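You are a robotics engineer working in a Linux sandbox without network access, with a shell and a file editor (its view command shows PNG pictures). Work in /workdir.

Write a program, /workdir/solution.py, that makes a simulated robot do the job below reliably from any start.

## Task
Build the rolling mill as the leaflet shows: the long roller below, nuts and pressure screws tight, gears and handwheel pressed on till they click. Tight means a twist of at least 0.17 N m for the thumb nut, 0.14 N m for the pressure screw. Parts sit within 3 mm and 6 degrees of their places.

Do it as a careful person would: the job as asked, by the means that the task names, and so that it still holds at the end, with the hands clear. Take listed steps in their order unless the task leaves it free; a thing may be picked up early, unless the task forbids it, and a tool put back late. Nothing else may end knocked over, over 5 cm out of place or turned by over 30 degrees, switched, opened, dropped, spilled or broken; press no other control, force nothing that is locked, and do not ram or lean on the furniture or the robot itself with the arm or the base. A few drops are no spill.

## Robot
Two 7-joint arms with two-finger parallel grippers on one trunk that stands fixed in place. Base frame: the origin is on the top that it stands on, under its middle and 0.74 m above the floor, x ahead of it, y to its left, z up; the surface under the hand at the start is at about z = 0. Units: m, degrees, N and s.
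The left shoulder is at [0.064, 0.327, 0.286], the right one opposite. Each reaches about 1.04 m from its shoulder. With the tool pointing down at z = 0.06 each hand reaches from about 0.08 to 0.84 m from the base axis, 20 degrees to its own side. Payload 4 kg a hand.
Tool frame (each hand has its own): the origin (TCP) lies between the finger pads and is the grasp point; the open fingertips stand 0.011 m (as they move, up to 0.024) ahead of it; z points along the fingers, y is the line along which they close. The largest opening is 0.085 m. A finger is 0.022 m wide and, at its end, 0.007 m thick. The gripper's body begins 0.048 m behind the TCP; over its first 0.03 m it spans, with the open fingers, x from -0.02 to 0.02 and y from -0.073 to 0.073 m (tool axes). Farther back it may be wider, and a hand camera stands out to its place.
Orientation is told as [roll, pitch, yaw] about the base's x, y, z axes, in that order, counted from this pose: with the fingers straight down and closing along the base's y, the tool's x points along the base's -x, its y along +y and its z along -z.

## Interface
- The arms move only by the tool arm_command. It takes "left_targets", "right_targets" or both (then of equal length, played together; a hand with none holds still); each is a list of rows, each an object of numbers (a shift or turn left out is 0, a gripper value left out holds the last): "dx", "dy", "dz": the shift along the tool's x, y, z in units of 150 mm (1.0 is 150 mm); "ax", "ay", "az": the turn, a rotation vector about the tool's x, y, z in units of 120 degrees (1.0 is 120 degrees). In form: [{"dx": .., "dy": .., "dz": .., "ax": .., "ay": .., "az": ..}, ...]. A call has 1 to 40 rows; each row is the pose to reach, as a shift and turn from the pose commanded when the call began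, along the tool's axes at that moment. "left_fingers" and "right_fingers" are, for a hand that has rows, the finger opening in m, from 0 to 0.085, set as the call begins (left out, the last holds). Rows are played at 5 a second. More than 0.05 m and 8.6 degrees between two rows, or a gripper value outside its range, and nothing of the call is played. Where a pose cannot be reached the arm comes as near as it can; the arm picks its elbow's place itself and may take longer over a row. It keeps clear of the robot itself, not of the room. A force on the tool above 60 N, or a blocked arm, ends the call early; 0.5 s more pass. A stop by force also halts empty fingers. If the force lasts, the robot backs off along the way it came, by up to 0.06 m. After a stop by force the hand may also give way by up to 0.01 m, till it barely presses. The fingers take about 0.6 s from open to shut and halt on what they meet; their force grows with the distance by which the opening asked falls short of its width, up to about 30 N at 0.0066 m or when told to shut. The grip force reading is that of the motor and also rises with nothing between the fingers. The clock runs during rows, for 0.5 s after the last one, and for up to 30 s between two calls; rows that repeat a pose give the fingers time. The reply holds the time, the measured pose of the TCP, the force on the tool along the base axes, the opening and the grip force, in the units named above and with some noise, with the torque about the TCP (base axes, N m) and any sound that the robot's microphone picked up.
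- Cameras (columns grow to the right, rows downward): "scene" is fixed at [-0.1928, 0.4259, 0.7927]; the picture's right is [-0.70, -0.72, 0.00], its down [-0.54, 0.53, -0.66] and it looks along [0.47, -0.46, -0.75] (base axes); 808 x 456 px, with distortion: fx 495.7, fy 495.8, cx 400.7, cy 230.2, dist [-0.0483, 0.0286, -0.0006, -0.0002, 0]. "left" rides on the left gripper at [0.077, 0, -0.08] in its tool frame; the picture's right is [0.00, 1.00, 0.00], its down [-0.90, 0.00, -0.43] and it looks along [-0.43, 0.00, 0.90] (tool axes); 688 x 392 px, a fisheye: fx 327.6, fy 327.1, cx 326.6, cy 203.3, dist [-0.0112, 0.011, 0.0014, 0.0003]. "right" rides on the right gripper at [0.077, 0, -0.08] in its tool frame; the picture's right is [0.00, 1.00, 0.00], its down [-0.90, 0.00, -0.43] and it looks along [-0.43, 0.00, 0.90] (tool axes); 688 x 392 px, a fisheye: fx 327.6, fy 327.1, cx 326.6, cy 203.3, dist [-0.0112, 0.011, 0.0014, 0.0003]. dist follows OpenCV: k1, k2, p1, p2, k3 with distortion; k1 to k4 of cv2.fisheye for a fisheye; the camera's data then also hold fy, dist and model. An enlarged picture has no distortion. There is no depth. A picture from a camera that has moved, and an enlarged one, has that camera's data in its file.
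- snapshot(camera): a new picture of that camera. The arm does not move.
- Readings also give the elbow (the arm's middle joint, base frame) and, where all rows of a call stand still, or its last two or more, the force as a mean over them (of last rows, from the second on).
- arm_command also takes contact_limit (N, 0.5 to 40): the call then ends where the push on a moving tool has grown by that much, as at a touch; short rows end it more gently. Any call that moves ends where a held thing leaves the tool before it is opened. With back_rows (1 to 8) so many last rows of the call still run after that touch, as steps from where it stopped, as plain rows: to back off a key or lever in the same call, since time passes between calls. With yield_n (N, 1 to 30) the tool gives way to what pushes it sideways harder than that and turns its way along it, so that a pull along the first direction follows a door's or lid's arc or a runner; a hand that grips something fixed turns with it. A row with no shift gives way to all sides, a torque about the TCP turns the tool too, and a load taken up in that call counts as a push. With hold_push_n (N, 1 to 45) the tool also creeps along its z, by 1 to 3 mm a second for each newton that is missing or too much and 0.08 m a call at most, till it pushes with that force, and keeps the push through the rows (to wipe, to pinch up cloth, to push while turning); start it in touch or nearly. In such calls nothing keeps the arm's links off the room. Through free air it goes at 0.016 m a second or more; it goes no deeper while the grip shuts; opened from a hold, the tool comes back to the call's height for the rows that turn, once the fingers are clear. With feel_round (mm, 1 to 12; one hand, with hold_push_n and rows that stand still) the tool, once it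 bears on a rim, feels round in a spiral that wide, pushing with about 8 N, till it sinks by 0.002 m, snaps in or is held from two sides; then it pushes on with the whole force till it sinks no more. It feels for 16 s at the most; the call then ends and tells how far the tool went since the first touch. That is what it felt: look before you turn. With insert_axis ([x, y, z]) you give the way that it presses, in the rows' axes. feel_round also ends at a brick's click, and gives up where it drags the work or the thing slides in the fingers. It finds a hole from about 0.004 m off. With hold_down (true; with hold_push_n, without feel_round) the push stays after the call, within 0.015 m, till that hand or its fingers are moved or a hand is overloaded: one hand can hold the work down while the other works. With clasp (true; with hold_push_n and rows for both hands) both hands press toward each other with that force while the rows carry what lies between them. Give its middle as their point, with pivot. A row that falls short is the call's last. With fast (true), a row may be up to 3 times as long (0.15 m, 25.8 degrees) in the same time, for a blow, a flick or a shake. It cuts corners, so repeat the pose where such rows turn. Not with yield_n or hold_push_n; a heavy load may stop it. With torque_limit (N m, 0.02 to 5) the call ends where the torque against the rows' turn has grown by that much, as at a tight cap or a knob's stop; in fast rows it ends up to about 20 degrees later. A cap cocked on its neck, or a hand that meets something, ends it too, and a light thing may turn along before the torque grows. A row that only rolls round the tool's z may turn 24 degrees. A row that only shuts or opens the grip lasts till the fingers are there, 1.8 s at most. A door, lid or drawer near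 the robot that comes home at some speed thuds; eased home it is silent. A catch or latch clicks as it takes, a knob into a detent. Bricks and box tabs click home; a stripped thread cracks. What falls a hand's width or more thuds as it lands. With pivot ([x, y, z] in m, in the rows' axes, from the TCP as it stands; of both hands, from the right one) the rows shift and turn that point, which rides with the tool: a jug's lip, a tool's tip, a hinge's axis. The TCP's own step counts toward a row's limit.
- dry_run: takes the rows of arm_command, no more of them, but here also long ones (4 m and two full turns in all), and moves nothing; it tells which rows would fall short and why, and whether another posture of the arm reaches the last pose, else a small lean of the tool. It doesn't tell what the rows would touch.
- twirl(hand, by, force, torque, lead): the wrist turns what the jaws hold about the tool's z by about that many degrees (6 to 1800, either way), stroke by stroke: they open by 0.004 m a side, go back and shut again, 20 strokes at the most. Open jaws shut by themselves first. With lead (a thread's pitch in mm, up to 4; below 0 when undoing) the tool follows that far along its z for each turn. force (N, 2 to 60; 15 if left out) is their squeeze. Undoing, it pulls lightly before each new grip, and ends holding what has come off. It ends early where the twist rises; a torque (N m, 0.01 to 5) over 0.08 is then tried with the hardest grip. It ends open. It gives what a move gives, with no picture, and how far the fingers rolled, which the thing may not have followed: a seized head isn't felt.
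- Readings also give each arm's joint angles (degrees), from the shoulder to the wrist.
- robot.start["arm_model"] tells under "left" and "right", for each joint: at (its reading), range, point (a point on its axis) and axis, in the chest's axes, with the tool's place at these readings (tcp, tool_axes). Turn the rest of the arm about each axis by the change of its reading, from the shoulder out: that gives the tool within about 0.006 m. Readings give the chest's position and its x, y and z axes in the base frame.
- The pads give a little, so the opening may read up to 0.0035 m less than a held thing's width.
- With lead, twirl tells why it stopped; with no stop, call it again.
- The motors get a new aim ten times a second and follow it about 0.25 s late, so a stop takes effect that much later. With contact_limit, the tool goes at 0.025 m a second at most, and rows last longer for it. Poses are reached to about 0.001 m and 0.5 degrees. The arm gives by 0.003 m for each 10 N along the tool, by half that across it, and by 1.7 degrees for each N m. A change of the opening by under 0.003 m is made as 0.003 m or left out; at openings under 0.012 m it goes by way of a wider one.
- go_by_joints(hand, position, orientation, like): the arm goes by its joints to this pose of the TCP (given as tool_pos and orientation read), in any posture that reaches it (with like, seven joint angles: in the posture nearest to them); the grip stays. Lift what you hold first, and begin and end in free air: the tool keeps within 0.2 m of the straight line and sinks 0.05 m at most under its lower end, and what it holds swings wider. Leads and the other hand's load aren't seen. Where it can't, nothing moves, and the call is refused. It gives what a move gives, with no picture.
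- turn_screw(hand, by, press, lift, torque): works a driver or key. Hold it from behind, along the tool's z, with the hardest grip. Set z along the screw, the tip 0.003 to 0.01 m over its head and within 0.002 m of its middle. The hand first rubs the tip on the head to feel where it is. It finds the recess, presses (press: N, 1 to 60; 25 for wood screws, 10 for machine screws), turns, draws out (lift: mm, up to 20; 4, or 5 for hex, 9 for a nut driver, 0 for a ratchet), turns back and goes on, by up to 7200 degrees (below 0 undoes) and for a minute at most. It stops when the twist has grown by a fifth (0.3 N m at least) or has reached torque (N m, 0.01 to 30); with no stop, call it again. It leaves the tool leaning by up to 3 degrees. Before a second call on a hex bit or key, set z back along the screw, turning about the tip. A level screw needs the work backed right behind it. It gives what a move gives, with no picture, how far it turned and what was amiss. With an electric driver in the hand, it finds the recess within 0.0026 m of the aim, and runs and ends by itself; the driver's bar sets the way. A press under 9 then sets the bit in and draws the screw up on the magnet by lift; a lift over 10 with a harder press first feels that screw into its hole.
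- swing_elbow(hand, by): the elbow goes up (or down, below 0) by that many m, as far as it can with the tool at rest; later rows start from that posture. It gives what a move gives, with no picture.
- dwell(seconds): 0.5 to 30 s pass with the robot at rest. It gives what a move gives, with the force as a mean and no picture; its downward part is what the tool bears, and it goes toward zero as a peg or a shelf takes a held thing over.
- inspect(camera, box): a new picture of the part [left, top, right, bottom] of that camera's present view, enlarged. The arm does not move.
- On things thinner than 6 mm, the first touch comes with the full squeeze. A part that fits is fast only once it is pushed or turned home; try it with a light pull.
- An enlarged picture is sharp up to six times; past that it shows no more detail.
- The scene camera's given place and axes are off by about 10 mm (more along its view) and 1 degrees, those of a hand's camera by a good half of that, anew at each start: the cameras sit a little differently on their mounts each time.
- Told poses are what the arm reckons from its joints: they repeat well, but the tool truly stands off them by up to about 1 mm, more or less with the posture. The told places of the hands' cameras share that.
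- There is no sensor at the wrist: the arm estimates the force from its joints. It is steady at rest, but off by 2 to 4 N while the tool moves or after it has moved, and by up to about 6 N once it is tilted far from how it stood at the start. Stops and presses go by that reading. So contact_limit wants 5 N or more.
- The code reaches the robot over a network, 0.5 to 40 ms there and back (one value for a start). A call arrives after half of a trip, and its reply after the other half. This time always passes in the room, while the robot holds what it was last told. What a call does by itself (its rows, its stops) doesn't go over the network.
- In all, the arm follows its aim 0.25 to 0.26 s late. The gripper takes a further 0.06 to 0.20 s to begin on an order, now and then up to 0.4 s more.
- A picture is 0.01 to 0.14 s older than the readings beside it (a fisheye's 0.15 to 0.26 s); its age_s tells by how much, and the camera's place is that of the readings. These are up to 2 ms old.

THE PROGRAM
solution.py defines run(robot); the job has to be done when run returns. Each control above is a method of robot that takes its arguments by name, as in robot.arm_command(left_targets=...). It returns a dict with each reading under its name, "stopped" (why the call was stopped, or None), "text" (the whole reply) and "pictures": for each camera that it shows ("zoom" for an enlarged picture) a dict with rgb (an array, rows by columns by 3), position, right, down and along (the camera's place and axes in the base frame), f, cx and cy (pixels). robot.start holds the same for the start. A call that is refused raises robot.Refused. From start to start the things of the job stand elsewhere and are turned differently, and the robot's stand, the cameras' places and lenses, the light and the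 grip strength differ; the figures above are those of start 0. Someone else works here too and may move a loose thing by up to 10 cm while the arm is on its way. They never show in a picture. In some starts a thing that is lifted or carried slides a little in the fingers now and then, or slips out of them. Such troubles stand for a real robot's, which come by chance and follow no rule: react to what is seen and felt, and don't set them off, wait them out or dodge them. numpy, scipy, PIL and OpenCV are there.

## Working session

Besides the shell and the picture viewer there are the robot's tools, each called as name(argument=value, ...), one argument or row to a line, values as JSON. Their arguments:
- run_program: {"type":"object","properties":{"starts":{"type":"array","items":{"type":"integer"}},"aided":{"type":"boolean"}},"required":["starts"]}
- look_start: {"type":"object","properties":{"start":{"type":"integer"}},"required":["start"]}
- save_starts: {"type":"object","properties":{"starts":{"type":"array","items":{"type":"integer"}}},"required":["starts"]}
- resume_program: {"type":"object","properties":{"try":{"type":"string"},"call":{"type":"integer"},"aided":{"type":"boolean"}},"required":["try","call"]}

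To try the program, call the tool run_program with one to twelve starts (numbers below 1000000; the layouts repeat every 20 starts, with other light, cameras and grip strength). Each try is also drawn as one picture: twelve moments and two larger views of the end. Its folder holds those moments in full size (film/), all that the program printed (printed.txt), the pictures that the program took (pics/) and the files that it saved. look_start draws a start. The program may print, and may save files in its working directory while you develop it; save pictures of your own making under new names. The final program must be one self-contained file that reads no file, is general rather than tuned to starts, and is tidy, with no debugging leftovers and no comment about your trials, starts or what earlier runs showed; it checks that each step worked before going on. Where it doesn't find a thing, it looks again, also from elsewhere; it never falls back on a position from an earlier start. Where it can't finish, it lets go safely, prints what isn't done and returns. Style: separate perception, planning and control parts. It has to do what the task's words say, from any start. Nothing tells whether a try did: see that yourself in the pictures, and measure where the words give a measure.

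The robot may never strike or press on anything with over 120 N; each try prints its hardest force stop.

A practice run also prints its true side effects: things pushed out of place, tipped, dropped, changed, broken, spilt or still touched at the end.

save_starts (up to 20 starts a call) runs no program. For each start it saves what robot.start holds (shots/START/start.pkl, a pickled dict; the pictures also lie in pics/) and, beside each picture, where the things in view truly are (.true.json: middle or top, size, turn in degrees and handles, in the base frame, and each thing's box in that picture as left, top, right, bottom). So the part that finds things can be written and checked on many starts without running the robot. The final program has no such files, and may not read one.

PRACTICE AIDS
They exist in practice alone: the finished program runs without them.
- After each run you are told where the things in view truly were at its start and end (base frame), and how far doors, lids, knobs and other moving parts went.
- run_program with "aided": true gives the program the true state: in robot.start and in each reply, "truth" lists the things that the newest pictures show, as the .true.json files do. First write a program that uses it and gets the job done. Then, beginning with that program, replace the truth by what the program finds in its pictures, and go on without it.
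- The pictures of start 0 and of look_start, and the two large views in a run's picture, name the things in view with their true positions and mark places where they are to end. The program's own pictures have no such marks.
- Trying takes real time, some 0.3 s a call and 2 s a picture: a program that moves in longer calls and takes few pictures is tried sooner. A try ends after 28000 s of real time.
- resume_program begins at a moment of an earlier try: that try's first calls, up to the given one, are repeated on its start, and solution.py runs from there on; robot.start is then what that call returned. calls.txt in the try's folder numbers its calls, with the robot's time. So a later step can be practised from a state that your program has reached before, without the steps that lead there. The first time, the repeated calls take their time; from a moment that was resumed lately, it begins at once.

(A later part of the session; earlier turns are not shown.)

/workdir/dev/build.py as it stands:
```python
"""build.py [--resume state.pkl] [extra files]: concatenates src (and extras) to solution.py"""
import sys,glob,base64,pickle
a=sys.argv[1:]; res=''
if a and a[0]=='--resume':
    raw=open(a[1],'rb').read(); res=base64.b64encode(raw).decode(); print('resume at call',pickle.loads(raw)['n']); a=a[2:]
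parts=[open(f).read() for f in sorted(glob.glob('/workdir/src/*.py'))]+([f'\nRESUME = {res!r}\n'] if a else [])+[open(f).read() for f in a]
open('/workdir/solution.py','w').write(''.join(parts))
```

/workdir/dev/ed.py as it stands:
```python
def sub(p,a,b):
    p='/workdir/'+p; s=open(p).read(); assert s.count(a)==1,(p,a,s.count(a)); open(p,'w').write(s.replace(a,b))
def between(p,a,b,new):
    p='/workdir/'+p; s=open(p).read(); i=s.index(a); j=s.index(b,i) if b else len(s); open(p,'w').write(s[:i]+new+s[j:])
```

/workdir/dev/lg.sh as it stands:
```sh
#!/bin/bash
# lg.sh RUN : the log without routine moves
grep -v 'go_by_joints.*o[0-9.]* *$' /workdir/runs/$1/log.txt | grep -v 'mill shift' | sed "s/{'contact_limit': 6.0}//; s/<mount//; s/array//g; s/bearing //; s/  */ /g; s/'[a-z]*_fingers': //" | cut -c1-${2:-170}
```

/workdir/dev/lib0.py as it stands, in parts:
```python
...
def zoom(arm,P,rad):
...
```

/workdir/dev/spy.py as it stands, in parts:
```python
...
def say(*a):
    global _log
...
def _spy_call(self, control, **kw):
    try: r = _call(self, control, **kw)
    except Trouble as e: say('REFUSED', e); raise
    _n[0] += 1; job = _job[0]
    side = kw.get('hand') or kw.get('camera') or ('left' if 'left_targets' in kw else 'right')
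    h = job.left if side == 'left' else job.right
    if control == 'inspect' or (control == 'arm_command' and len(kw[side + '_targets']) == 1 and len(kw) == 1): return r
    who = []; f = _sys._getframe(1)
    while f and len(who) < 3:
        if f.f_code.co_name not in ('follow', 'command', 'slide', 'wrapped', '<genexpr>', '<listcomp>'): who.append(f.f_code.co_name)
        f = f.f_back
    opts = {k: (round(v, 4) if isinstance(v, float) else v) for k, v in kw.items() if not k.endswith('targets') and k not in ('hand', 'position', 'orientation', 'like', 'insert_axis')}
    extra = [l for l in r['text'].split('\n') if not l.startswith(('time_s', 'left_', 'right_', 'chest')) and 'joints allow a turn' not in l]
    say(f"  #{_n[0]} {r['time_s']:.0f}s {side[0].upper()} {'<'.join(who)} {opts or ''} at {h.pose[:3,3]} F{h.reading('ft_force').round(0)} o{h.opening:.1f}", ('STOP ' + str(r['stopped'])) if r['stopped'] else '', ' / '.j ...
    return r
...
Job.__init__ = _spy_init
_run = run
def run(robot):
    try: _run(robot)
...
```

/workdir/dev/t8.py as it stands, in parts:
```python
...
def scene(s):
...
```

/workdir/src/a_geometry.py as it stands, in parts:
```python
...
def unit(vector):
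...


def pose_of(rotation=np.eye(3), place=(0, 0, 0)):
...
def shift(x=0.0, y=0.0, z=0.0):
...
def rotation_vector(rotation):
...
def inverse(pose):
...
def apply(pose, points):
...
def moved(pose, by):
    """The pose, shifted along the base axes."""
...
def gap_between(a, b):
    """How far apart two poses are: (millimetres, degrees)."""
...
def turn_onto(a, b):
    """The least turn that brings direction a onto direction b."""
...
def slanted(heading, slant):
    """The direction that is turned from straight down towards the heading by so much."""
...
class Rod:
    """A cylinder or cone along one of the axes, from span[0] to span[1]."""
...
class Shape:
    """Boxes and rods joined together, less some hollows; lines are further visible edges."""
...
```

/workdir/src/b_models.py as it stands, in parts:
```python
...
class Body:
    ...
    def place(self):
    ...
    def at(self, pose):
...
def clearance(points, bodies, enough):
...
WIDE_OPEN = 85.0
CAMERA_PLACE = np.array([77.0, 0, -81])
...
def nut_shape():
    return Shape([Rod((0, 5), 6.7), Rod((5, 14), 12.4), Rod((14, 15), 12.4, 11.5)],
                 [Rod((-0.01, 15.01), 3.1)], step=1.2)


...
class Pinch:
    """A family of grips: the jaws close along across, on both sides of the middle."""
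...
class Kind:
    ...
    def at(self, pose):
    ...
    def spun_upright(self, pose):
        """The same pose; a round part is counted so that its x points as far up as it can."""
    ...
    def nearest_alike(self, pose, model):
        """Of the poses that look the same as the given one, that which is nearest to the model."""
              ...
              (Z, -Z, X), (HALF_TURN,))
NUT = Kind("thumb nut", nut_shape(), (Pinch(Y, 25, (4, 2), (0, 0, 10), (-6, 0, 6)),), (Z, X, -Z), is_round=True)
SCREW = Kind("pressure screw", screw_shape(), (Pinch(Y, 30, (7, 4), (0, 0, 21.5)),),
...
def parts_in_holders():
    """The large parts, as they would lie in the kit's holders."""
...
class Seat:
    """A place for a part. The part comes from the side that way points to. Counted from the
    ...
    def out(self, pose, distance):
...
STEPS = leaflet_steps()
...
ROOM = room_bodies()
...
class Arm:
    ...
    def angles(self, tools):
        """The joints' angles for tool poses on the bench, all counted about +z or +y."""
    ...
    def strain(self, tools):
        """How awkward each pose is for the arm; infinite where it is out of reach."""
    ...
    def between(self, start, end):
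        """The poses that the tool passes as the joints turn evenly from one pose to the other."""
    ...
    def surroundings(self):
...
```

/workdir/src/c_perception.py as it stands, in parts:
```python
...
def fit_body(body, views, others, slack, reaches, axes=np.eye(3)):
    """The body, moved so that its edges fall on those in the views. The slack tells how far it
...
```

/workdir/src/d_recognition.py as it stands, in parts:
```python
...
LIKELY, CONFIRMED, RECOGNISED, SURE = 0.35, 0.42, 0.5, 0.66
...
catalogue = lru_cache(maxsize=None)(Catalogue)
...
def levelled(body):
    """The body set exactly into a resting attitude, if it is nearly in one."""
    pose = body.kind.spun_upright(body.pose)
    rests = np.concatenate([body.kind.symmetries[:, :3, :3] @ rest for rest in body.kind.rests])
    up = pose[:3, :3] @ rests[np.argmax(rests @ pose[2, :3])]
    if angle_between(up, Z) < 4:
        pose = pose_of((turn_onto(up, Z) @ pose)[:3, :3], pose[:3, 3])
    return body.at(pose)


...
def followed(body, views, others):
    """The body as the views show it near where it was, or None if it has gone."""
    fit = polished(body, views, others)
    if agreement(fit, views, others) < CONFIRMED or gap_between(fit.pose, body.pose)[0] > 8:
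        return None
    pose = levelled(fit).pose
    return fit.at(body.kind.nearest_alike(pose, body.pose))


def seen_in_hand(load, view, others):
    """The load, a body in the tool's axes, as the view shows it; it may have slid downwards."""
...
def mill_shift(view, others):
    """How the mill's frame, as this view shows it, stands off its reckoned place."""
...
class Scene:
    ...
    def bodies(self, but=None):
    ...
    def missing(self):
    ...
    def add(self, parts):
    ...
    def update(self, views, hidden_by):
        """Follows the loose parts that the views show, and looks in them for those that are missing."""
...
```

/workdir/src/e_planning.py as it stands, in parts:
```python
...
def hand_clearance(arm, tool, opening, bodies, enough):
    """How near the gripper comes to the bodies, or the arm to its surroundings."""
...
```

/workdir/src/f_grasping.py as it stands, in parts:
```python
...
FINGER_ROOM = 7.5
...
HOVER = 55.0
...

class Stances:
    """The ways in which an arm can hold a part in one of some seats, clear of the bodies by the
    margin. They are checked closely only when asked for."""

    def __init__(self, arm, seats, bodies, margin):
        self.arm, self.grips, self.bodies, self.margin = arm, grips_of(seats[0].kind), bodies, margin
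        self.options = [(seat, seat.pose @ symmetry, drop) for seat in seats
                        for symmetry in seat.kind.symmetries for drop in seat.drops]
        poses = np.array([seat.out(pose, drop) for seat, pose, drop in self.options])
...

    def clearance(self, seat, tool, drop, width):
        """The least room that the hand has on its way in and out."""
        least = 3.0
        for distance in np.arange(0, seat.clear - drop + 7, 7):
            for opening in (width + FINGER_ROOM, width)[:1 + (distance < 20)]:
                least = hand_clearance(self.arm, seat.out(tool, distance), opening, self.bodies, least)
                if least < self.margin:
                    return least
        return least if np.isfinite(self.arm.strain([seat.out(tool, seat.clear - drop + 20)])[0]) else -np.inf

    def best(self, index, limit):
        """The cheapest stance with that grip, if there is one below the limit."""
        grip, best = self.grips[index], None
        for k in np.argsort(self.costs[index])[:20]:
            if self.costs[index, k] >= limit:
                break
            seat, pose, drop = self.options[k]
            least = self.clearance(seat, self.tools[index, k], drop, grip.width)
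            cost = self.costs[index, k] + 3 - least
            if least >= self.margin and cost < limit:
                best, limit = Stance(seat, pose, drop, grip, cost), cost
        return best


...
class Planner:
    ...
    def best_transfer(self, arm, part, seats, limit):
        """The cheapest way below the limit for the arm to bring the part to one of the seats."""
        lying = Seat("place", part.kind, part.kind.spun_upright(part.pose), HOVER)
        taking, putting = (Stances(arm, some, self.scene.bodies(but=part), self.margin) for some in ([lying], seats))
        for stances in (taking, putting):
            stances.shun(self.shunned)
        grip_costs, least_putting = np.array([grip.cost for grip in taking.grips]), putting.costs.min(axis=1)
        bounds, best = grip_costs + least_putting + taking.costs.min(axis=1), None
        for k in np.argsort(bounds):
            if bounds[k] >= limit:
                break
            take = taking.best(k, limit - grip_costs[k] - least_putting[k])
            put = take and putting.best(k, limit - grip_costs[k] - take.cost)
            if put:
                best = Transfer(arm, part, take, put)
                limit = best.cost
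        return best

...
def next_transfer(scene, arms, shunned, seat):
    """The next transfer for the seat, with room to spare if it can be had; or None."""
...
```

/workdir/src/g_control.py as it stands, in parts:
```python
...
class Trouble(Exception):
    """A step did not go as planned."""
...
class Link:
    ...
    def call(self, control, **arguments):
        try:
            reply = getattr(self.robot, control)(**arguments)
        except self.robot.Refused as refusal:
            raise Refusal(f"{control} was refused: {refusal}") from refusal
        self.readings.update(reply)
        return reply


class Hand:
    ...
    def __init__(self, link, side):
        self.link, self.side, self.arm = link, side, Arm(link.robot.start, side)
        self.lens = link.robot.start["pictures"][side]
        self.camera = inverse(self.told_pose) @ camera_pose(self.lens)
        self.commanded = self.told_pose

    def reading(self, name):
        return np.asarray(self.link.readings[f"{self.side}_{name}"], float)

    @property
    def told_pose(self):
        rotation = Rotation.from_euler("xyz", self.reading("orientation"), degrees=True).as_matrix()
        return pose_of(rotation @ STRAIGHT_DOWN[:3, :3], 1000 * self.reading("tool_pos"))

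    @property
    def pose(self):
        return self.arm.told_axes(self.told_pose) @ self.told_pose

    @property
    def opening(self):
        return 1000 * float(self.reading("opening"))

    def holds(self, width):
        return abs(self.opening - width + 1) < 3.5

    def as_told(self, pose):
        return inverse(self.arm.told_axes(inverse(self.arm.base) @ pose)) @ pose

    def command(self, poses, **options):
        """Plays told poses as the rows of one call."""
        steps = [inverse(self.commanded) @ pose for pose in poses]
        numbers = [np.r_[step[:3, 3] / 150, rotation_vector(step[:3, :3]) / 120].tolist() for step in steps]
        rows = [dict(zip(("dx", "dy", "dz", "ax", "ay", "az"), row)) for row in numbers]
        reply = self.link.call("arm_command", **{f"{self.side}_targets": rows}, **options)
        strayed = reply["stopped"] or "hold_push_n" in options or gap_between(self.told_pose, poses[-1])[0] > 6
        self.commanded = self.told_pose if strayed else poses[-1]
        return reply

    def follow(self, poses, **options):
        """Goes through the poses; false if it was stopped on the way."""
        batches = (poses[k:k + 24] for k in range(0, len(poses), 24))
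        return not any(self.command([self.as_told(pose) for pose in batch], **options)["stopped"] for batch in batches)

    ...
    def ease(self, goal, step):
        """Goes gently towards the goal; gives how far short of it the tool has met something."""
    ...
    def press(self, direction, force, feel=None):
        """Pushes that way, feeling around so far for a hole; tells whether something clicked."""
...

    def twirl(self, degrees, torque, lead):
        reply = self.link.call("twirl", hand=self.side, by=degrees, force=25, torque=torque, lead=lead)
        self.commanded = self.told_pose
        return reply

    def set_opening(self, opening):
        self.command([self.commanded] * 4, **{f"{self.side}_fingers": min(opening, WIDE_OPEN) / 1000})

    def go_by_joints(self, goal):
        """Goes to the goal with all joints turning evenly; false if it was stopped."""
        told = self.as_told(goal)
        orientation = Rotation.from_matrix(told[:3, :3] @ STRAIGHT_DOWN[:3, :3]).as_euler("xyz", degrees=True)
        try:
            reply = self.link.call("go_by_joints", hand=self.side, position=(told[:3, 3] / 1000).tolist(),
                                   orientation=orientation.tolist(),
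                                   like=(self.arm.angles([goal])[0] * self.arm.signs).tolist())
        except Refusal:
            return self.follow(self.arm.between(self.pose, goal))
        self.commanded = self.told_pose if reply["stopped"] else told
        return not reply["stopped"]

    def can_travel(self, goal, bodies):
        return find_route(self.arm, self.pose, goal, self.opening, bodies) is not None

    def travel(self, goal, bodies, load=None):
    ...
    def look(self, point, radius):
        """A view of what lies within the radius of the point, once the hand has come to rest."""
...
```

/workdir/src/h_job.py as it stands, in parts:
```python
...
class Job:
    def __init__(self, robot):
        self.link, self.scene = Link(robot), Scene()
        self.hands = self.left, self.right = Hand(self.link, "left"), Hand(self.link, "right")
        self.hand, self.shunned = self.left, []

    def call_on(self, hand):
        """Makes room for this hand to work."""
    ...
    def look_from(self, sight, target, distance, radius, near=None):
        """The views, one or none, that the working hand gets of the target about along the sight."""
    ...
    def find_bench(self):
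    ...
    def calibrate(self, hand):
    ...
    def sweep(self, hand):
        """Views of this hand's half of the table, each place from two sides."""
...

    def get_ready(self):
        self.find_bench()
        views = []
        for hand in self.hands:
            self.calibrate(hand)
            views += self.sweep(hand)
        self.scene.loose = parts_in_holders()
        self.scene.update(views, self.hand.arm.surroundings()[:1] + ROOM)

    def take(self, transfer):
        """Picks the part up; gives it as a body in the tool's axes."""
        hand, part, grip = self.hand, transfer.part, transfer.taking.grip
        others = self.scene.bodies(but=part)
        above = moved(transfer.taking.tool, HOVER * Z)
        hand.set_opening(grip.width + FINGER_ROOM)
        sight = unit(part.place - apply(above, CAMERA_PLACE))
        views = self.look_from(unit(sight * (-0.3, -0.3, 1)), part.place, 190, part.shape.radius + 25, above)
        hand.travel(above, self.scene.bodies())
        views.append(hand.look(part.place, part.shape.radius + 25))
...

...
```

View /tmp/a.png

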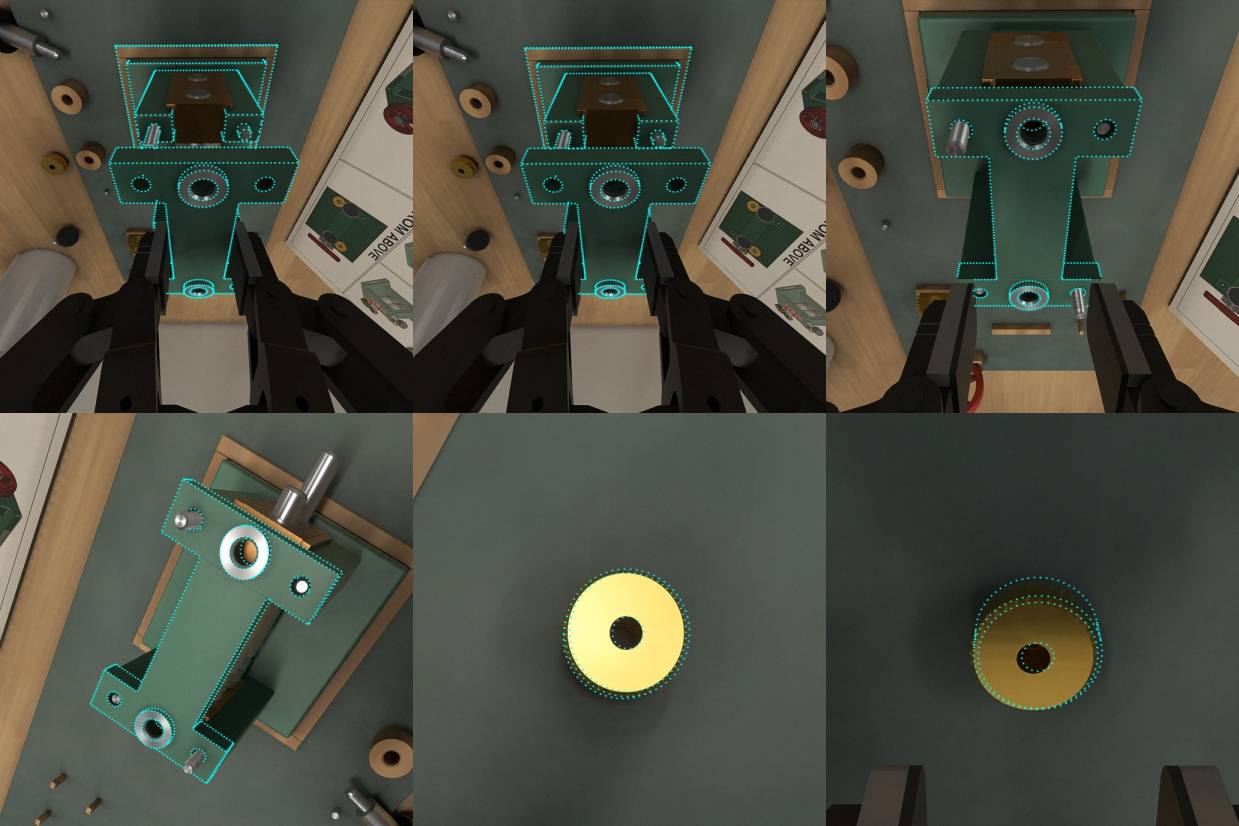

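```bash
cd /workdir/runs/017_start0; ls pics | tail -4; python - <<'E'
import cv2,glob,numpy as np
f=sorted(glob.glob('pics/*zoom.png'))[-2:]; o=['v0369_follow0.jpg','v0369_follow1.jpg']
def c(p,g=1): 
    im=cv2.imread(p)[230:490,220:480]; im=(255*(im/255.)**g).astype(np.uint8); return cv2.resize(im,None,fx=2,fy=2,interpolation=cv2.INTER_CUBIC)
cv2.imwrite('/tmp/a.png',np.vstack([np.hstack([c(f[k],.6),c(o[k],.6)]) for k in (0,1)]))
E
```

```text
411_zoom.json
411_zoom.png
414_zoom.json
414_zoom.png
```

View /tmp/a.png

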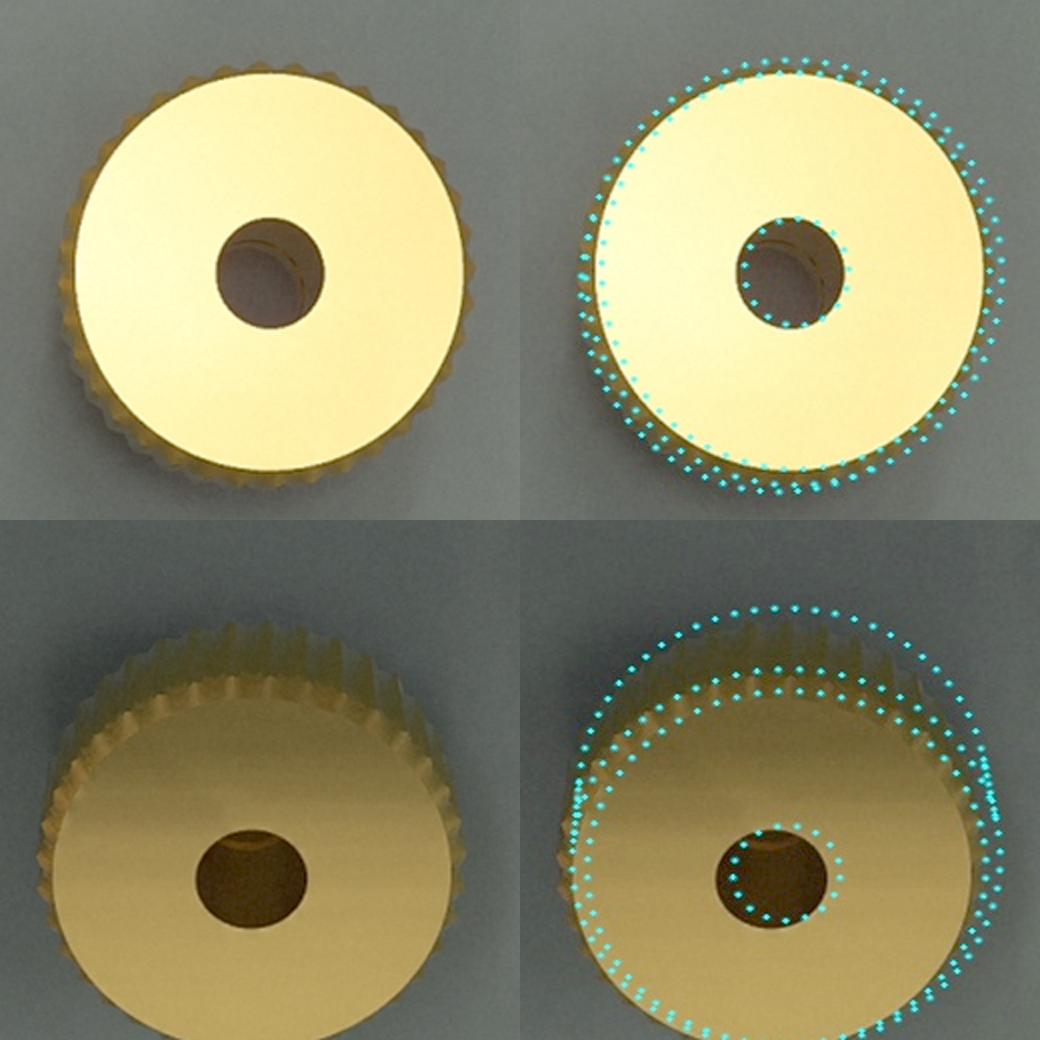

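```bash
cd /workdir/dev && python - <<'E'
from ed import *
sub('src/b_models.py','''    return Shape([Rod((0, 5), 6.7), Rod((5, 14), 12.4), Rod((14, 15), 12.4, 11.5)],
                 [Rod((-0.01, 15.01), 3.1)], step=1.2)''','''    return Shape([Rod((0, 5), 6.7), Rod((5, 15), 12.1, 11.65)], [Rod((-0.01, 15.01), 3.2)], step=1.2)''')
sub('src/b_models.py',"(Pinch(Y, 25, (4, 2), (0, 0, 10), (-6, 0, 6)),)","(Pinch(Y, 24.4, (4, 2), (0, 0, 10), (-6, 0, 6)),)")
sub('src/d_recognition.py','''    pose = levelled(fit).pose
    return fit.at(body.kind.nearest_alike(pose, body.pose))''','''    fit = fit_body(levelled(fit), views, others, (3, 3, 3, 0.01, 0.01, 3), (1.5, 1, 0.7, 0.5))
    return fit.at(body.kind.nearest_alike(fit.pose, body.pose))''')
sub('src/d_recognition.py',"        pose = pose_of((turn_onto(up, Z) @ pose)[:3, :3], pose[:3, 3])\n","        middle = apply(pose, catalogue(body.kind).middle)\n        pose = shift(*middle) @ turn_onto(up, Z) @ shift(*-middle) @ pose\n")

# clearance of a stance as a plain function
between('src/f_grasping.py','    def clearance(self, seat','    def best(self','')
sub('src/f_grasping.py',"self.clearance(seat, self.tools[index, k], drop, grip.width)","room_at(self.arm, seat, self.tools[index, k], drop, grip.width, self.bodies, self.margin)")
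sub('src/f_grasping.py','class Stances:','''def room_at(arm, seat, tool, drop, width, bodies, margin):
    """The least room that the hand has on its way in and out; it isn't sought below the margin."""
    least = 3.0
    for distance in np.arange(0, seat.clear - drop + 7, 7):
        for opening in (width + FINGER_ROOM, width)[:1 + (distance < 20)]:
            least = hand_clearance(arm, seat.out(tool, distance), opening, bodies, least)
            if least < margin:
                return least
    return least if np.isfinite(arm.strain([seat.out(tool, seat.clear - drop + 20)])[0]) else -np.inf


class Stances:''')
sub('src/f_grasping.py','Seat("place", part.kind, part.kind.spun_upright(part.pose), HOVER)','Seat("old place", part.kind, part.kind.spun_upright(part.pose), HOVER)')

sub('src/h_job.py',"        self.hand, self.shunned = self.left, []\n","        self.hand, self.shunned = self.left, []\n        self.load = self.way_out = self.lost_near = None\n")
between('src/h_job.py','    def get_ready(self',None,'''    def take_in(self, views):
        self.scene.update(views, self.hand.arm.surroundings()[:1] + ROOM)

    def get_ready(self):
        self.find_bench()
        views = []
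        for hand in self.hands:
            self.calibrate(hand)
            views += self.sweep(hand)
        self.scene.loose = parts_in_holders()
        self.take_in(views)

    def look_around(self, point, distance, radius, first_heading=0):
        point = np.r_[point[:2], 20]
        return [view for heading in first_heading + np.array([0, 120, 240])
                for view in self.look_from(slanted(heading, 22), point, distance, radius)]

    def search(self, kind):
        """Looks for missing parts, first where one was lost, then everywhere till this kind is complete."""
        if self.lost_near is not None:
            self.take_in(self.look_around(self.lost_near, 330, 150))
            self.lost_near = None
        if self.scene.missing[kind]:
            self.take_in([view for hand in sorted(self.hands, key=lambda hand: hand is not self.hand)
                          for view in self.sweep(hand)])

    def take(self, transfer):
        """Looks at the part closely and picks it up."""
        hand, part, grip = self.hand, transfer.part, transfer.taking.grip
        above, radius = moved(transfer.taking.tool, HOVER * Z), part.shape.radius + 25
        hand.set_opening(grip.width + FINGER_ROOM)
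        sight = unit(part.place - apply(above, CAMERA_PLACE))
        views = self.look_from(unit(sight * (-0.3, -0.3, 1)), part.place, 190, radius, above)
        hand.travel(above, self.scene.bodies())
        views.append(hand.look(part.place, radius))
        self.scene.loose.remove(part)
        self.lost_near, self.way_out = part.place, above
        seen = followed(part.at(transfer.taking.pose), views, self.scene.bodies())
        if seen is None:
            raise Trouble(f"the {part.kind.name} is not where it was")
        tool = seen.pose @ grip.pose
        hand.ease(moved(tool, 22 * Z), 5)
        if hand.ease(tool, 2.5) > 2:
            raise Trouble(f"the fingers met something at the {part.kind.name}")
        if not hand.grip(grip.width):
            raise Trouble(f"the {part.kind.name} is not between the fingers")
        x, _, z = apply(inverse(hand.pose), seen.place) - inverse(grip.pose)[:3, 3]
        self.load = part.at(shift(x, 0, z) @ inverse(grip.pose))
        self.back_out()

    def back_out(self):
        if self.hand.ease(self.way_out, 5) > 5:
            raise Trouble(f"the {self.hand.side} hand does not come free")
        self.way_out = None

    def aim(self, stance):
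        """Looks at load and mill together; gives the tool's pose that would seat the load."""
        hand, load = self.hand, self.load
        view = hand.look(apply(hand.pose, load.place), load.shape.radius + 40)
        load, share = seen_in_hand(load, view, self.scene.bodies())
        if share < CONFIRMED:
            raise Trouble(f"the {load.kind.name} is not seen in the hand")
        self.load = load = load.at(load.kind.nearest_alike(load.pose, inverse(stance.grip.pose)))
        mill = mill_shift(view, self.scene.mounted + [load.at(view.tool @ load.pose)])
        return mill @ stance.pose @ inverse(load.pose)

    def feed(self, seat, seated, drop):
        """Feeds the load into its guide, feeling around where it catches; gives the seated pose as found."""
        hand, way = self.hand, np.array(seat.way, float)
        for _ in range(3):
            inside = seat.out(seated, max(seat.entry - 4, drop))
            if hand.ease(inside, 1) < 1.5 and hand.ease(seat.out(seated, drop), 2) < 1.5:
                return seated
            hand.press(-way, 8, feel=3)
            offset = hand.pose[:3, 3] - seated[:3, 3]
            seated = moved(seated, offset - (offset @ way) * way)
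        raise Trouble(f"the {seat.name} does not go in")

    def screw_on(self, seat, seated):
        hand = self.hand
        hand.ease(seat.out(seated, seat.entry - 6), 1)
        hand.press(-Z, 8, feel=2)
        for _ in range(4):
            reply = hand.twirl(1800, 1.4 * seat.torque, seat.lead)
            if reply["stopped"]:
                break

    def press_on(self, seat, seated):
        hand, way = self.hand, np.array(seat.way, float)
        hand.ease(seat.out(seated, seat.entry - 4), 1)
        for force in (12, 20, 30, 40):
            if hand.press(-way, force, feel=2):
                break

    def bring(self, stance):
        """Carries the load to where it is just clear of its seat."""
        gate = stance.seat.out(stance.pose @ inverse(self.load.pose), stance.seat.clear)
        self.hand.travel(gate, self.scene.bodies(), self.load)
        self.way_out = stance.seat.out(gate, 10)

    def let_go(self):
        self.lost_near = apply(self.hand.pose, self.load.place)
        self.hand.release()
        self.load = None

    def put(self, stance):
        hand, seat = self.hand, stance.seat
        self.bring(stance)
        seated = self.aim(stance)
        if seat.entry:
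            hand.ease(seat.out(seated, seat.entry + 5), 4)
            seated = self.aim(stance)
        self.way_out = seat.out(seated, seat.clear + 10)
        if seat.torque:
            self.screw_on(seat, seated)
        elif seat.clicks:
            self.press_on(seat, seated)
        elif seat.entry:
            self.feed(seat, seated, stance.drop)
        else:
            hand.ease(seat.out(seated, stance.drop), 2.5)
        self.let_go()
        self.back_out()

    def inspect(self, part):
        """The part as two views show it, or None if it isn't near its place."""
        radius = part.shape.radius + 20
        heading = np.degrees(np.arctan2(*(part.place - apply(self.hand.pose, CAMERA_PLACE))[1::-1]))
        views = [self.hand.look(part.place, radius)]
        views += self.look_from(slanted(heading + 150, 25), part.place, 230, radius)
        return followed(part, views, self.scene.bodies(but=part))

    def recover(self, transfer):
        """Gets the hand free and empty; what it still holds goes back where it came from."""
        hand = self.hand
        if self.load is None or not hand.is_holding:
            if self.load:
                self.lost_near, self.load = apply(hand.pose, self.load.place), None
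            hand.release()
        if self.way_out is not None:
            self.back_out()
        if self.load:
            self.bring(transfer.taking)
            hand.ease(moved(transfer.taking.pose @ inverse(self.load.pose), Z), 2.5)
            self.let_go()
            self.back_out()

    def carry_out(self, transfer, seat):
        """Does the transfer; tells whether that has filled the seat."""
        self.call_on(next(hand for hand in self.hands if hand.arm is transfer.arm))
        self.take(transfer)
        self.put(transfer.putting)
        part = transfer.part.at(transfer.putting.pose)
        seen = self.inspect(part)
        if transfer.putting.seat is seat:
            self.scene.mounted.append(part)
        elif seen:
            self.scene.add([seen])
        else:
            return False
        self.lost_near = None
        return transfer.putting.seat is seat

    def mount(self, seat):
        for _ in range(12):
            self.search(seat.kind)
            arms = {hand.arm: 0 if hand is self.hand else 0.5 for hand in self.hands}
            transfer = next_transfer(self.scene, arms, self.shunned, seat)
            if transfer is None:
                raise Trouble(f"there is no way to bring a {seat.kind.name}")
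            try:
                if self.carry_out(transfer, seat):
                    return
            except Trouble as trouble:
                print(f"Trying again, as {trouble}.")
                self.shunned += [transfer.taking.tool, transfer.putting.tool]
                self.recover(transfer)
        raise Trouble(f"the {seat.name} could not be mounted")


def run(robot):
    job = Job(robot)
    job.get_ready()
    for step in STEPS:
        for seat in step:
            job.mount(seat)
''')
between('src/g_control.py','    def holds(self','    def as_told','''    @property
    def is_holding(self):
        return abs(self.opening - self.grip_width + 1) < 3.5

''')
sub('src/g_control.py',"        self.commanded = self.told_pose\n\n    def reading","        self.commanded, self.grip_width = self.told_pose, WIDE_OPEN\n\n    def reading")
between('src/g_control.py','    def set_opening(','    def go_by_joints','''    def set_opening(self, opening):
        self.command([self.commanded] * 4, **{f"{self.side}_fingers": min(opening, WIDE_OPEN) / 1000})

    def open_for(self, width):
        self.grip_width = width
        self.release()

    def grip(self):
        """Shuts on what the fingers were opened for; tells whether it is there."""
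        self.set_opening(self.grip_width - 9)
        return self.is_holding

    def release(self):
        self.set_opening(self.grip_width + FINGER_ROOM)

''')
sub('src/h_job.py',"hand.set_opening(grip.width + FINGER_ROOM)","hand.open_for(grip.width)")
sub('src/h_job.py',"hand.grip(grip.width)","hand.grip()")
sub('src/g_control.py','''        self.commanded = self.told_pose if strayed else poses[-1]
        return reply''','''        self.commanded = self.told_pose if strayed else poses[-1]
        return reply''')
sub('src/g_control.py','''        self.readings.update(reply)
        return reply''','''        self.readings.update(reply)
        return reply''')
sub('dev/spy.py',"_run = run\n","import builtins\ndef print(*a): say('PRINT', *a); builtins.print(*a)\n_run = run\n")
sub('dev/spy.py',"' / '.join(x for x in extra if x.strip())[:400])","' / '.join(x for x in extra if x.strip() and x != r['stopped'])[:600])")
E
cd .. && python dev/build.py --resume runs/017_start0/state09.pkl dev/spy.py
```

```text
resume at call 362
```

```bash
cd /workdir/dev && python - <<'E'
from ed import *
between('src/g_control.py','    def command(self','    def follow(self','''    def move(self, control, goal, **arguments):
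        """Makes a call that moves this hand. The goal is the told pose at which it is to end, or
        None if the robot feels its own way."""
        reply = self.link.call(control, **arguments)
        arrived = goal is not None and not reply["stopped"] and gap_between(self.told_pose, goal)[0] < 6
        self.commanded = goal if arrived else self.told_pose
        if "left the tool" in (reply["stopped"] or ""):
            raise Trouble("the part has slipped from the fingers")
        return reply

    def command(self, poses, **options):
        """Plays told poses as the rows of one call."""
        steps = [inverse(self.commanded) @ pose for pose in poses]
        numbers = [np.r_[step[:3, 3] / 150, rotation_vector(step[:3, :3]) / 120].tolist() for step in steps]
        rows = [dict(zip(("dx", "dy", "dz", "ax", "ay", "az"), row)) for row in numbers]
        return self.move("arm_command", None if "hold_push_n" in options else poses[-1],
                         **{f"{self.side}_targets": rows}, **options)

''')
between('src/g_control.py','    def twirl(self','    def set_opening(','''    def twirl(self, degrees, torque, lead):
        return self.move("twirl", None, hand=self.side, by=degrees, force=25, torque=torque, lead=lead)

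''')
between('src/g_control.py','        try:\n            reply = self.link.call("go_by_joints"','    def can_travel','''        try:
            return not self.move("go_by_joints", told, hand=self.side, position=(told[:3, 3] / 1000).tolist(),
                                 orientation=orientation.tolist(),
                                 like=(self.arm.angles([goal])[0] * self.arm.signs).tolist())["stopped"]
        except Refusal:
            return self.follow(self.arm.between(self.pose, goal))

''')
sub('dev/spy.py',"not in ('follow', 'command',","not in ('follow', 'move', 'command', '_spy_mount', 'carry_out',")
E
cd .. && python dev/build.py --resume runs/017_start0/state09.pkl dev/spy.py
```

```text
resume at call 362
```

resume_program(
  try="017_start0",
  call=362,
)

```text
start 0: the program crashed; ended at 654 s after 0 calls; force stops 0; side effects: none; picture: runs/018_start0/film.png
truly, at the start (base frame, m): short bearing block middle [0.128, 0.174, 0.007], turned -6.0 degrees; tall bearing block middle [0.231, 0.079, 0.027], turned 124.0 degrees; short bearing block middle [0.23, 0.222, 0.019], turned -90.0 degrees; short bearing block middle [0.312, 0.274, 0.019], turned 59.0 degrees; tall bearing block middle [0.353, 0.054, 0.027], turned -171.0 degrees; short bearing block middle [0.292, 0.222, 0.019], turned -90.0 degrees; long roller middle [0.38, 0.158, 0.027], turned 180.0 degrees; short roller middle [0.4, -0.254, 0.027], turned 180.0 degrees; top bridge middle [0.323, -0.248, 0.027], turned -90.0 degrees; brass gear middle [0.245, -0.224, 0.027], turned 180.0 degrees; black gear middle [0.245, -0.279, 0.027], turned 180.0 degrees; handwheel middle [0.245, -0.34, 0.05], turned 180.0 degrees; thumb nut middle [0.165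, -0.1, 0.008], turned -178.0 degrees; pressure screw middle [0.121, -0.241, 0.011], turned -139.0 degrees; thumb nut middle [0.242, 0.147, 0.02], turned -123.0 degrees; pressure screw middle [0.198, 0.021, 0.021], turned -154.0 degrees
truly, at the end (base frame, m): short bearing block middle [0.325, -0.006, 0.053], turned 90.0 degrees; tall bearing block middle [0.23, 0.079, 0.027], turned 124.0 degrees; short bearing block middle [0.325, -0.006, 0.096], turned 90.0 degrees; short bearing block middle [0.325, -0.09, 0.053], turned 90.0 degrees; tall bearing block middle [0.325, -0.09, 0.075], turned 90.0 degrees; short bearing block middle [0.325, -0.09, 0.098], turned 90.0 degrees; long roller middle [0.325, -0.062, 0.06], turned -180.0 degrees; short roller middle [0.325, -0.054, 0.09], turned -171.0 degrees; top bridge middle [0.325, -0.049, 0.116], turned -90.0 degrees; brass gear middle [0.245, -0.224, 0.027], turned 180.0 degrees; black gear middle [0.245, -0.279, 0.027], turned 180.0 degrees; handwheel middle [0.245, -0.34, 0.05], turned 180.0 degrees; thumb nut middle [0.165, -0.1, 0.008], turned -178.0 degrees; pressure screw middle [0.121, -0.241, 0.011], turned -139.0 degrees; thumb nut middle [0.242, 0.147, 0.02], turned -123.0 degrees; pressure screw middle [0.197, 0.021, 0.021], turned -154.0 degrees
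Traceback (most recent call last):
  File "solution.py", line 1959, in run
    try: _run(robot)
         ~~~~^^^^^^^
  File "solution.py", line 1873, in run
    job.mount(seat)
    ~~~~~~~~~^^^^^^
  File "solution.py", line 1953, in <lambda>
    self.mount = lambda seat: None if any(b.kind is seat.kind and np.linalg.norm(b.place - seat.pose[:3, 3]) < 6 for b in self.scene.mounted) else Job.mount(self, seat)
                                                                                                                                                   ~~~~~~~~~^^^^^^^^^^^^
  File "solution.py", line 1939, in _spy_mount
    _save(self); return _mount(self, seat)
    ~~~~~^^^^^^
  File "solution.py", line 1936, in _save
    _pk.dump(st, open(f'state{len(st["mounted"]):02d}.pkl', 'wb')); say('CHECKPOINT', len(st['mounted']), 'call', _n[0])
                                                                    ~~~^^^^^^^^^^^^^^^^^^^^^^^^^^^^^^^^^^^^^^^^^^^^^^^^^
  File "solution.py", line 1885, in say
    print(*a, file=_log, flush=True)
    ~~~~~^^^^^^^^^^^^^^^^^^^^^^^^^^^
TypeError: print() got an unexpected keyword argument 'file'

During handling of the above exception, another exception occurred:

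Traceback (most recent call last):
  File "solution.py", line 1960, in run
    except Exception: say(_tb.format_exc())
                      ~~~^^^^^^^^^^^^^^^^^^
  File "solution.py", line 1885, in say
    print(*a, file=_log, flush=True)
    ~~~~~^^^^^^^^^^^^^^^^^^^^^^^^^^^
TypeError: print() got an unexpected keyword argument 'file'
```

```bash
cd /workdir && sed -i 's/    print(\*a, file=_log, flush=True)/    builtins.print(*a, file=_log, flush=True)/' dev/spy.py && python dev/build.py dev/spy.py
```

```text
(no output)
```

run_program(
  starts=[4,12],
)

```text
start 4: the program ran to its end; ended at 2525 s after 837 calls; force stops 0; side effects: none; picture: runs/019_start4/film.png
truly, at the start (base frame, m): short bearing block middle [0.231, -0.032, 0.019], turned -156.0 degrees; tall bearing block middle [0.157, 0.283, 0.011], turned 138.0 degrees; short bearing block middle [0.23, 0.322, 0.019], turned -90.0 degrees; short bearing block middle [0.28, 0.194, 0.019], turned -105.0 degrees; tall bearing block middle [0.388, 0.148, 0.027], turned 65.0 degrees; short bearing block middle [0.292, 0.322, 0.019], turned -90.0 degrees; long roller middle [0.38, 0.258, 0.027], turned 180.0 degrees; short roller middle [0.4, -0.154, 0.027], turned 180.0 degrees; top bridge middle [0.323, -0.148, 0.027], turned -90.0 degrees; brass gear middle [0.245, -0.124, 0.027], turned 180.0 degrees; black gear middle [0.245, -0.179, 0.027], turned 180.0 degrees; handwheel middle [0.245, -0.24, 0.05], turned 180.0 degrees; thumb nut middle [0.22, -0.087, 0.02], turned 75.0 degrees; pressure screw middle [0.156, 0.186, 0.01], turned 156.0 degrees; thumb nut middle [0.146, -0.158, 0.008], turned -85.0 degrees; pressure screw middle [0.142, -0.084, 0.011], turned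 144.0 degrees
truly, at the end (base frame, m): short bearing block middle [0.325, 0.097, 0.053], turned 90.0 degrees; tall bearing block middle [0.325, 0.097, 0.075], turned 90.0 degrees; short bearing block middle [0.325, 0.097, 0.098], turned -90.0 degrees; short bearing block middle [0.325, 0.013, 0.053], turned -91.0 degrees; tall bearing block middle [0.325, 0.012, 0.075], turned 90.0 degrees; short bearing block middle [0.325, 0.013, 0.098], turned 90.0 degrees; long roller middle [0.325, 0.042, 0.06], turned 180.0 degrees; short roller middle [0.325, 0.05, 0.09], turned 0.0 degrees; top bridge middle [0.325, 0.055, 0.115], turned -90.0 degrees; brass gear middle [0.325, -0.006, 0.059], turned 180.0 degrees; black gear middle [0.325, -0.006, 0.09], turned 1.0 degrees; handwheel middle [0.245, -0.238, 0.05], turned 180.0 degrees; thumb nut middle [0.348, 0.013, 0.126], turned 160.0 degrees; pressure screw middle [0.325, 0.013, 0.133], turned 30.0 degrees; thumb nut middle [0.302, 0.097, 0.126], turned -144.0 degrees; pressure screw middle [0.325, 0.097, 0.133], turned -177.0 degrees
Trying again, as the left arm has no free way.
Trying again, as the right arm has no free way.
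Trying again, as the right arm has no free way.
Trying again, as the left hand does not come free.

start 12: the program ran to its end; ended at 1375 s after 596 calls; force stops 0; side effects: none; picture: runs/019_start12/film.png
truly, at the start (base frame, m): short bearing block middle [0.255, 0.154, 0.019], turned 167.0 degrees; tall bearing block middle [0.167, 0.213, 0.015], turned 104.0 degrees; short bearing block middle [0.23, 0.322, 0.019], turned -90.0 degrees; short bearing block middle [0.336, 0.321, 0.019], turned 1.0 degrees; tall bearing block middle [0.332, 0.266, 0.027], turned 144.0 degrees; short bearing block middle [0.292, 0.322, 0.019], turned -90.0 degrees; long roller middle [0.38, 0.258, 0.027], turned 180.0 degrees; short roller middle [0.4, -0.154, 0.027], turned 180.0 degrees; top bridge middle [0.323, -0.148, 0.027], turned -90.0 degrees; brass gear middle [0.245, -0.124, 0.027], turned 180.0 degrees; black gear middle [0.245, -0.179, 0.027], turned 180.0 degrees; handwheel middle [0.245, -0.24, 0.05], turned 180.0 degrees; thumb nut middle [0.177, 0.139, 0.008], turned -132.0 degrees; pressure screw middle [0.246, -0.04, 0.023], turned -168.0 degrees; thumb nut middle [0.174, 0.032, 0.012], turned 92.0 degrees; pressure screw middle [0.173, -0.101, 0.011], turned -60.0 degrees
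truly, at the end (base frame, m): short bearing block middle [0.326, 0.009, 0.053], turned 90.0 degrees; tall bearing block middle [0.326, 0.01, 0.075], turned 90.0 degrees; short bearing block middle [0.326, 0.093, 0.098], turned -90.0 degrees; short bearing block middle [0.326, 0.093, 0.053], turned -90.0 degrees; tall bearing block middle [0.326, 0.094, 0.075], turned 90.0 degrees; short bearing block middle [0.326, 0.009, 0.098], turned 90.0 degrees; long roller middle [0.326, 0.037, 0.06], turned 180.0 degrees; short roller middle [0.326, 0.046, 0.09], turned -180.0 degrees; top bridge middle [0.325, 0.052, 0.116], turned -90.0 degrees; brass gear middle [0.245, -0.124, 0.027], turned 180.0 degrees; black gear middle [0.245, -0.179, 0.027], turned 180.0 degrees; handwheel middle [0.245, -0.24, 0.05], turned 180.0 degrees; thumb nut middle [0.349, 0.009, 0.126], turned -124.0 degrees; pressure screw middle [0.245, -0.035, 0.023], turned 134.0 degrees; thumb nut middle [0.167, 0.145, 0.013], turned -89.0 degrees; pressure screw middle [0.173, -0.101, 0.011], turned -60.0 degrees
Trying again, as the part has slipped from the fingers.
Trying again, as the right arm was stopped on its way.
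Trying again, as the tall bearing block is not where it was.
Trying again, as the part has slipped from the fingers.
Trying again, as the part has slipped from the fingers.
Trying again, as the part has slipped from the fingers.
Trying again, as the right arm has no free way.
```

```bash
cd /workdir; dev/lg.sh 019_start4 330 | sed -n '/CHECKPOINT 9 /,/CHECKPOINT 10 /p;/CHECKPOINT 11 /,/CHECKPOINT 12 /p' | grep -v '<take' 
```

```text
CHECKPOINT 9 call 445
PLAN thumb nut 0s -> thumb nut c0.6 w24 lean 0/0 drop 0 from [-105. -139. 12.] grip [-0. 0. 29.96]
 #446 885s L set_opening<release<open_for {0.0319} at [ -1.85 96.39 218.36] F[ 1. -2. -1.] o31.6 
followed thumb nut 2 ('0.78', ([-0.33, -0.16, 0.61]), ([-0., 0., -0.]))
in hand thumb nut share 0.84 change [-0.01 -0. 0.85] [ 0.02 1.93 -0. ]
 #463 914s L ease<put at [ 23.82 -41.77 167.76] F[ 1. -1. -1.] o24.8 
in hand thumb nut share 0.85 change [-0.01 -0.03 -0.1 ] [ 0.03 0.38 -0. ]
 #466 917s L ease<screw_on<put at [ 23.92 -42.28 156.76] F[ 2. -1. -2.] o24.8 
 #467 935s L press<screw_on<put {'hold_push_n': 8, 'feel_round': 2} at [ 23.81 -42.18 155.16] F[ 2. -3. 8.] o24.8 the left tool went since the first touch: [0.0001, 0.0001, -0.0006]
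 #468 1000s L twirl<screw_on<put {'by': 1800, 'force': 25, 'torque': 0.238, 'lead': 1.0} at [ 23.62 -41.58 152.06] F[ 2. -1. -0.] o37.6 fingers rolled: 980.0 / strokes: 6
 #469 1061s L twirl<screw_on<put {'by': 1800, 'force': 25, 'torque': 0.238, 'lead': 1.0} at [ 23.42 -41.68 151.26] F[ 2. -2. -1.] o37.6 fingers rolled: 720.0 / strokes: 5
 #470 1114s L twirl<screw_on<put {'by': 1800, 'force': 25, 'torque': 0.238, 'lead': 1.0} at [ 23.61 -42.58 151.56] F[ 2. -0. -1.] o37.6 STOP the twist at the wrist rose to the torque asked for fingers rolled: 476.0 / strokes: 5 / stopped: the twist at the wrist rose to the torque asked for
 #471 1116s L set_opening<release<let_go {0.0319} at [ 23.61 -42.58 151.56] F[ 2. -0. -1.] o32.4 
 #472 1121s L ease<back_out<put at [ 23.82 -42.06 179.26] F[ 1. -2. -1.] o32.4 
 #473 1122s L ease<back_out<put at [ 24.32 -41.96 187.16] F[ 1. -1. -1.] o32.4 
followed thumb nut 2 ('0.81', ([ 0.29, -0.29, -0.38]), ([0., 0., 0.]))
CHECKPOINT 10 call 478
CHECKPOINT 11 call 533
PLAN pressure screw 1s -> cup c7.0 w30 lean 32/44 drop 1 from [-170. 134. 10.] grip [15.2 0. 34.76]
 #535 1435s R set_opening<release<open_for {0.0375} at [ 329.37 -381.16 604.09] F[-3. 1. 2.] o38.0 
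followed pressure screw 2 ('0.67', ([-0.63, -0.89, 1.08]), ([-0.03, -0.01, 0.12]))
in hand pressure screw share 0.70 change [-0.3 -0.01 -0.27] [-0.01 1.15 0.01]
 #552 1466s R ease<put at [-108.66 -19.72 97.59] F[1. 2. 1.] o30.0 
in hand pressure screw share 0.73 change [0.2 0.23 0.22] [ 0.05 -0.03 -0.05]
 #555 1470s R ease<feed<put at [-108.76 -19.92 93.19] F[1. 1. 3.] o30.0 STOP stopped in row 9 (right hand): the force on the tool changed by as much as was asked; the commanded pose now lies on the row's line, as far along as the tool got 
 #556 1471s R ease<feed<put at [-108.66 -19.62 93.09] F[1. 1. 4.] o30.0 STOP stopped in row 5 (right hand): the force on the tool changed by as much as was asked; the commanded pose now lies on the row's line, as far along as the tool got 
 #557 1479s R press<feed<put {'hold_push_n': 8, 'feel_round': 3} at [-107.47 -17.13 76.09] F[0. 1. 2.] o29.6 STOP stopped in row 5 (right hand): it sank and bears again, or is held from two sides; the commanded pose is now the measured one the right tool went since the first touch: [0.0011, 0.0021, -0.0166]
 #558 1482s R ease<feed<put at [-107.37 -17.22 88.79] F[ 0. 1. -2.] o29.6 
 #559 1484s R ease<feed<put at [-107.57 -17.23 76.69] F[1. 0. 0.] o29.6 
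 #560 1486s R set_opening<release<let_go {0.0375} at [-107.57 -17.23 76.69] F[2. 1. 1.] o38.0 
 #561 1488s R ease<back_out<put at [-108.36 -19.61 118.39] F[1. 1. 0.] o38.0 
followed pressure screw 2 ('0.71', ([0.84, 1.12, 1.32]), ([ 1.93, -0.66, 0. ]))
PLAN pressure screw 0s -> pressure screw c0.0 w30 lean 2/0 drop 0 from [-107. -32. 40.] grip [-0. 0. 38.05]
 #567 1498s R set_opening<release<open_for {0.0375} at [-96.54 -59.91 182.63] F[1. 0. 0.] o38.0 
followed pressure screw 2 ('0.72', ([-2.56, -4.6 , -0.8 ]), ([-10.51, 7.15, 0.12]))
in hand pressure screw share 0.50 change [-0.02 0.14 -1.43] [ 0.03 -0.97 0. ]
 #584 1532s R ease<put at [ -0.64 -42.07 192.92] F[2. 0. 0.] o30.4 
in hand pressure screw share 0.51 change [-0.01 0.12 0.72] [-0.04 1.33 0. ]
 #587 1536s R ease<screw_on<put at [ -0.13 -41.27 185.93] F[1. 1. 1.] o30.4 STOP stopped in row 11 (right hand): the force on the tool changed by as much as was asked; the commanded pose now lies on the row's line, as far along as the tool got 
 #588 1537s R ease<screw_on<put at [ 0.17 -41.36 185.83] F[-0. 0. 6.] o30.4 
 #589 1543s R press<screw_on<put {'hold_push_n': 8, 'feel_round': 2} at [ -1.33 -41.67 175.83] F[ 1. -1. 0.] o30.0 STOP stopped in row 5 (right hand): it sank and bears again, or is held from two sides; the commanded pose is now the measured one the right tool went since the first touch: [-0.0014, -0.0005, -0.0097]
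 #590 1608s R twirl<screw_on<put {'by': 1800, 'force': 25, 'torque': 0.196, 'lead': 1.25} at [ -0.72 -42.18 173.23] F[-0. 1. -1.] o44.5 fingers rolled: 880.0 / strokes: 6
 #591 1670s R twirl<screw_on<put {'by': 1800, 'force': 25, 'torque': 0.196, 'lead': 1.25} at [ 0.08 -42.48 170.73] F[ 1. 1. -2.] o44.5 fingers rolled: 720.0 / strokes: 5
 #592 1735s R twirl<screw_on<put {'by': 1800, 'force': 25, 'torque': 0.196, 'lead': 1.25} at [ -0.42 -41.89 168.42] F[ 1. 1. -2.] o44.5 STOP the twist at the wrist rose to the torque asked for fingers rolled: 553.0 / strokes: 6 / stopped: the twist at the wrist rose to the torque asked for
 #593 1736s R set_opening<release<let_go {0.0375} at [ -0.42 -41.89 168.42] F[ 1. 1. -2.] o37.2 
 #594 1740s R ease<back_out<put at [ 0.45 -42.03 224.73] F[ 0. -0. -1.] o37.2 
followed pressure screw 2 ('0.71', ([-1.78, -0.27, 0.65]), ([0.09, 4.34, 0. ]))
CHECKPOINT 12 call 599
```

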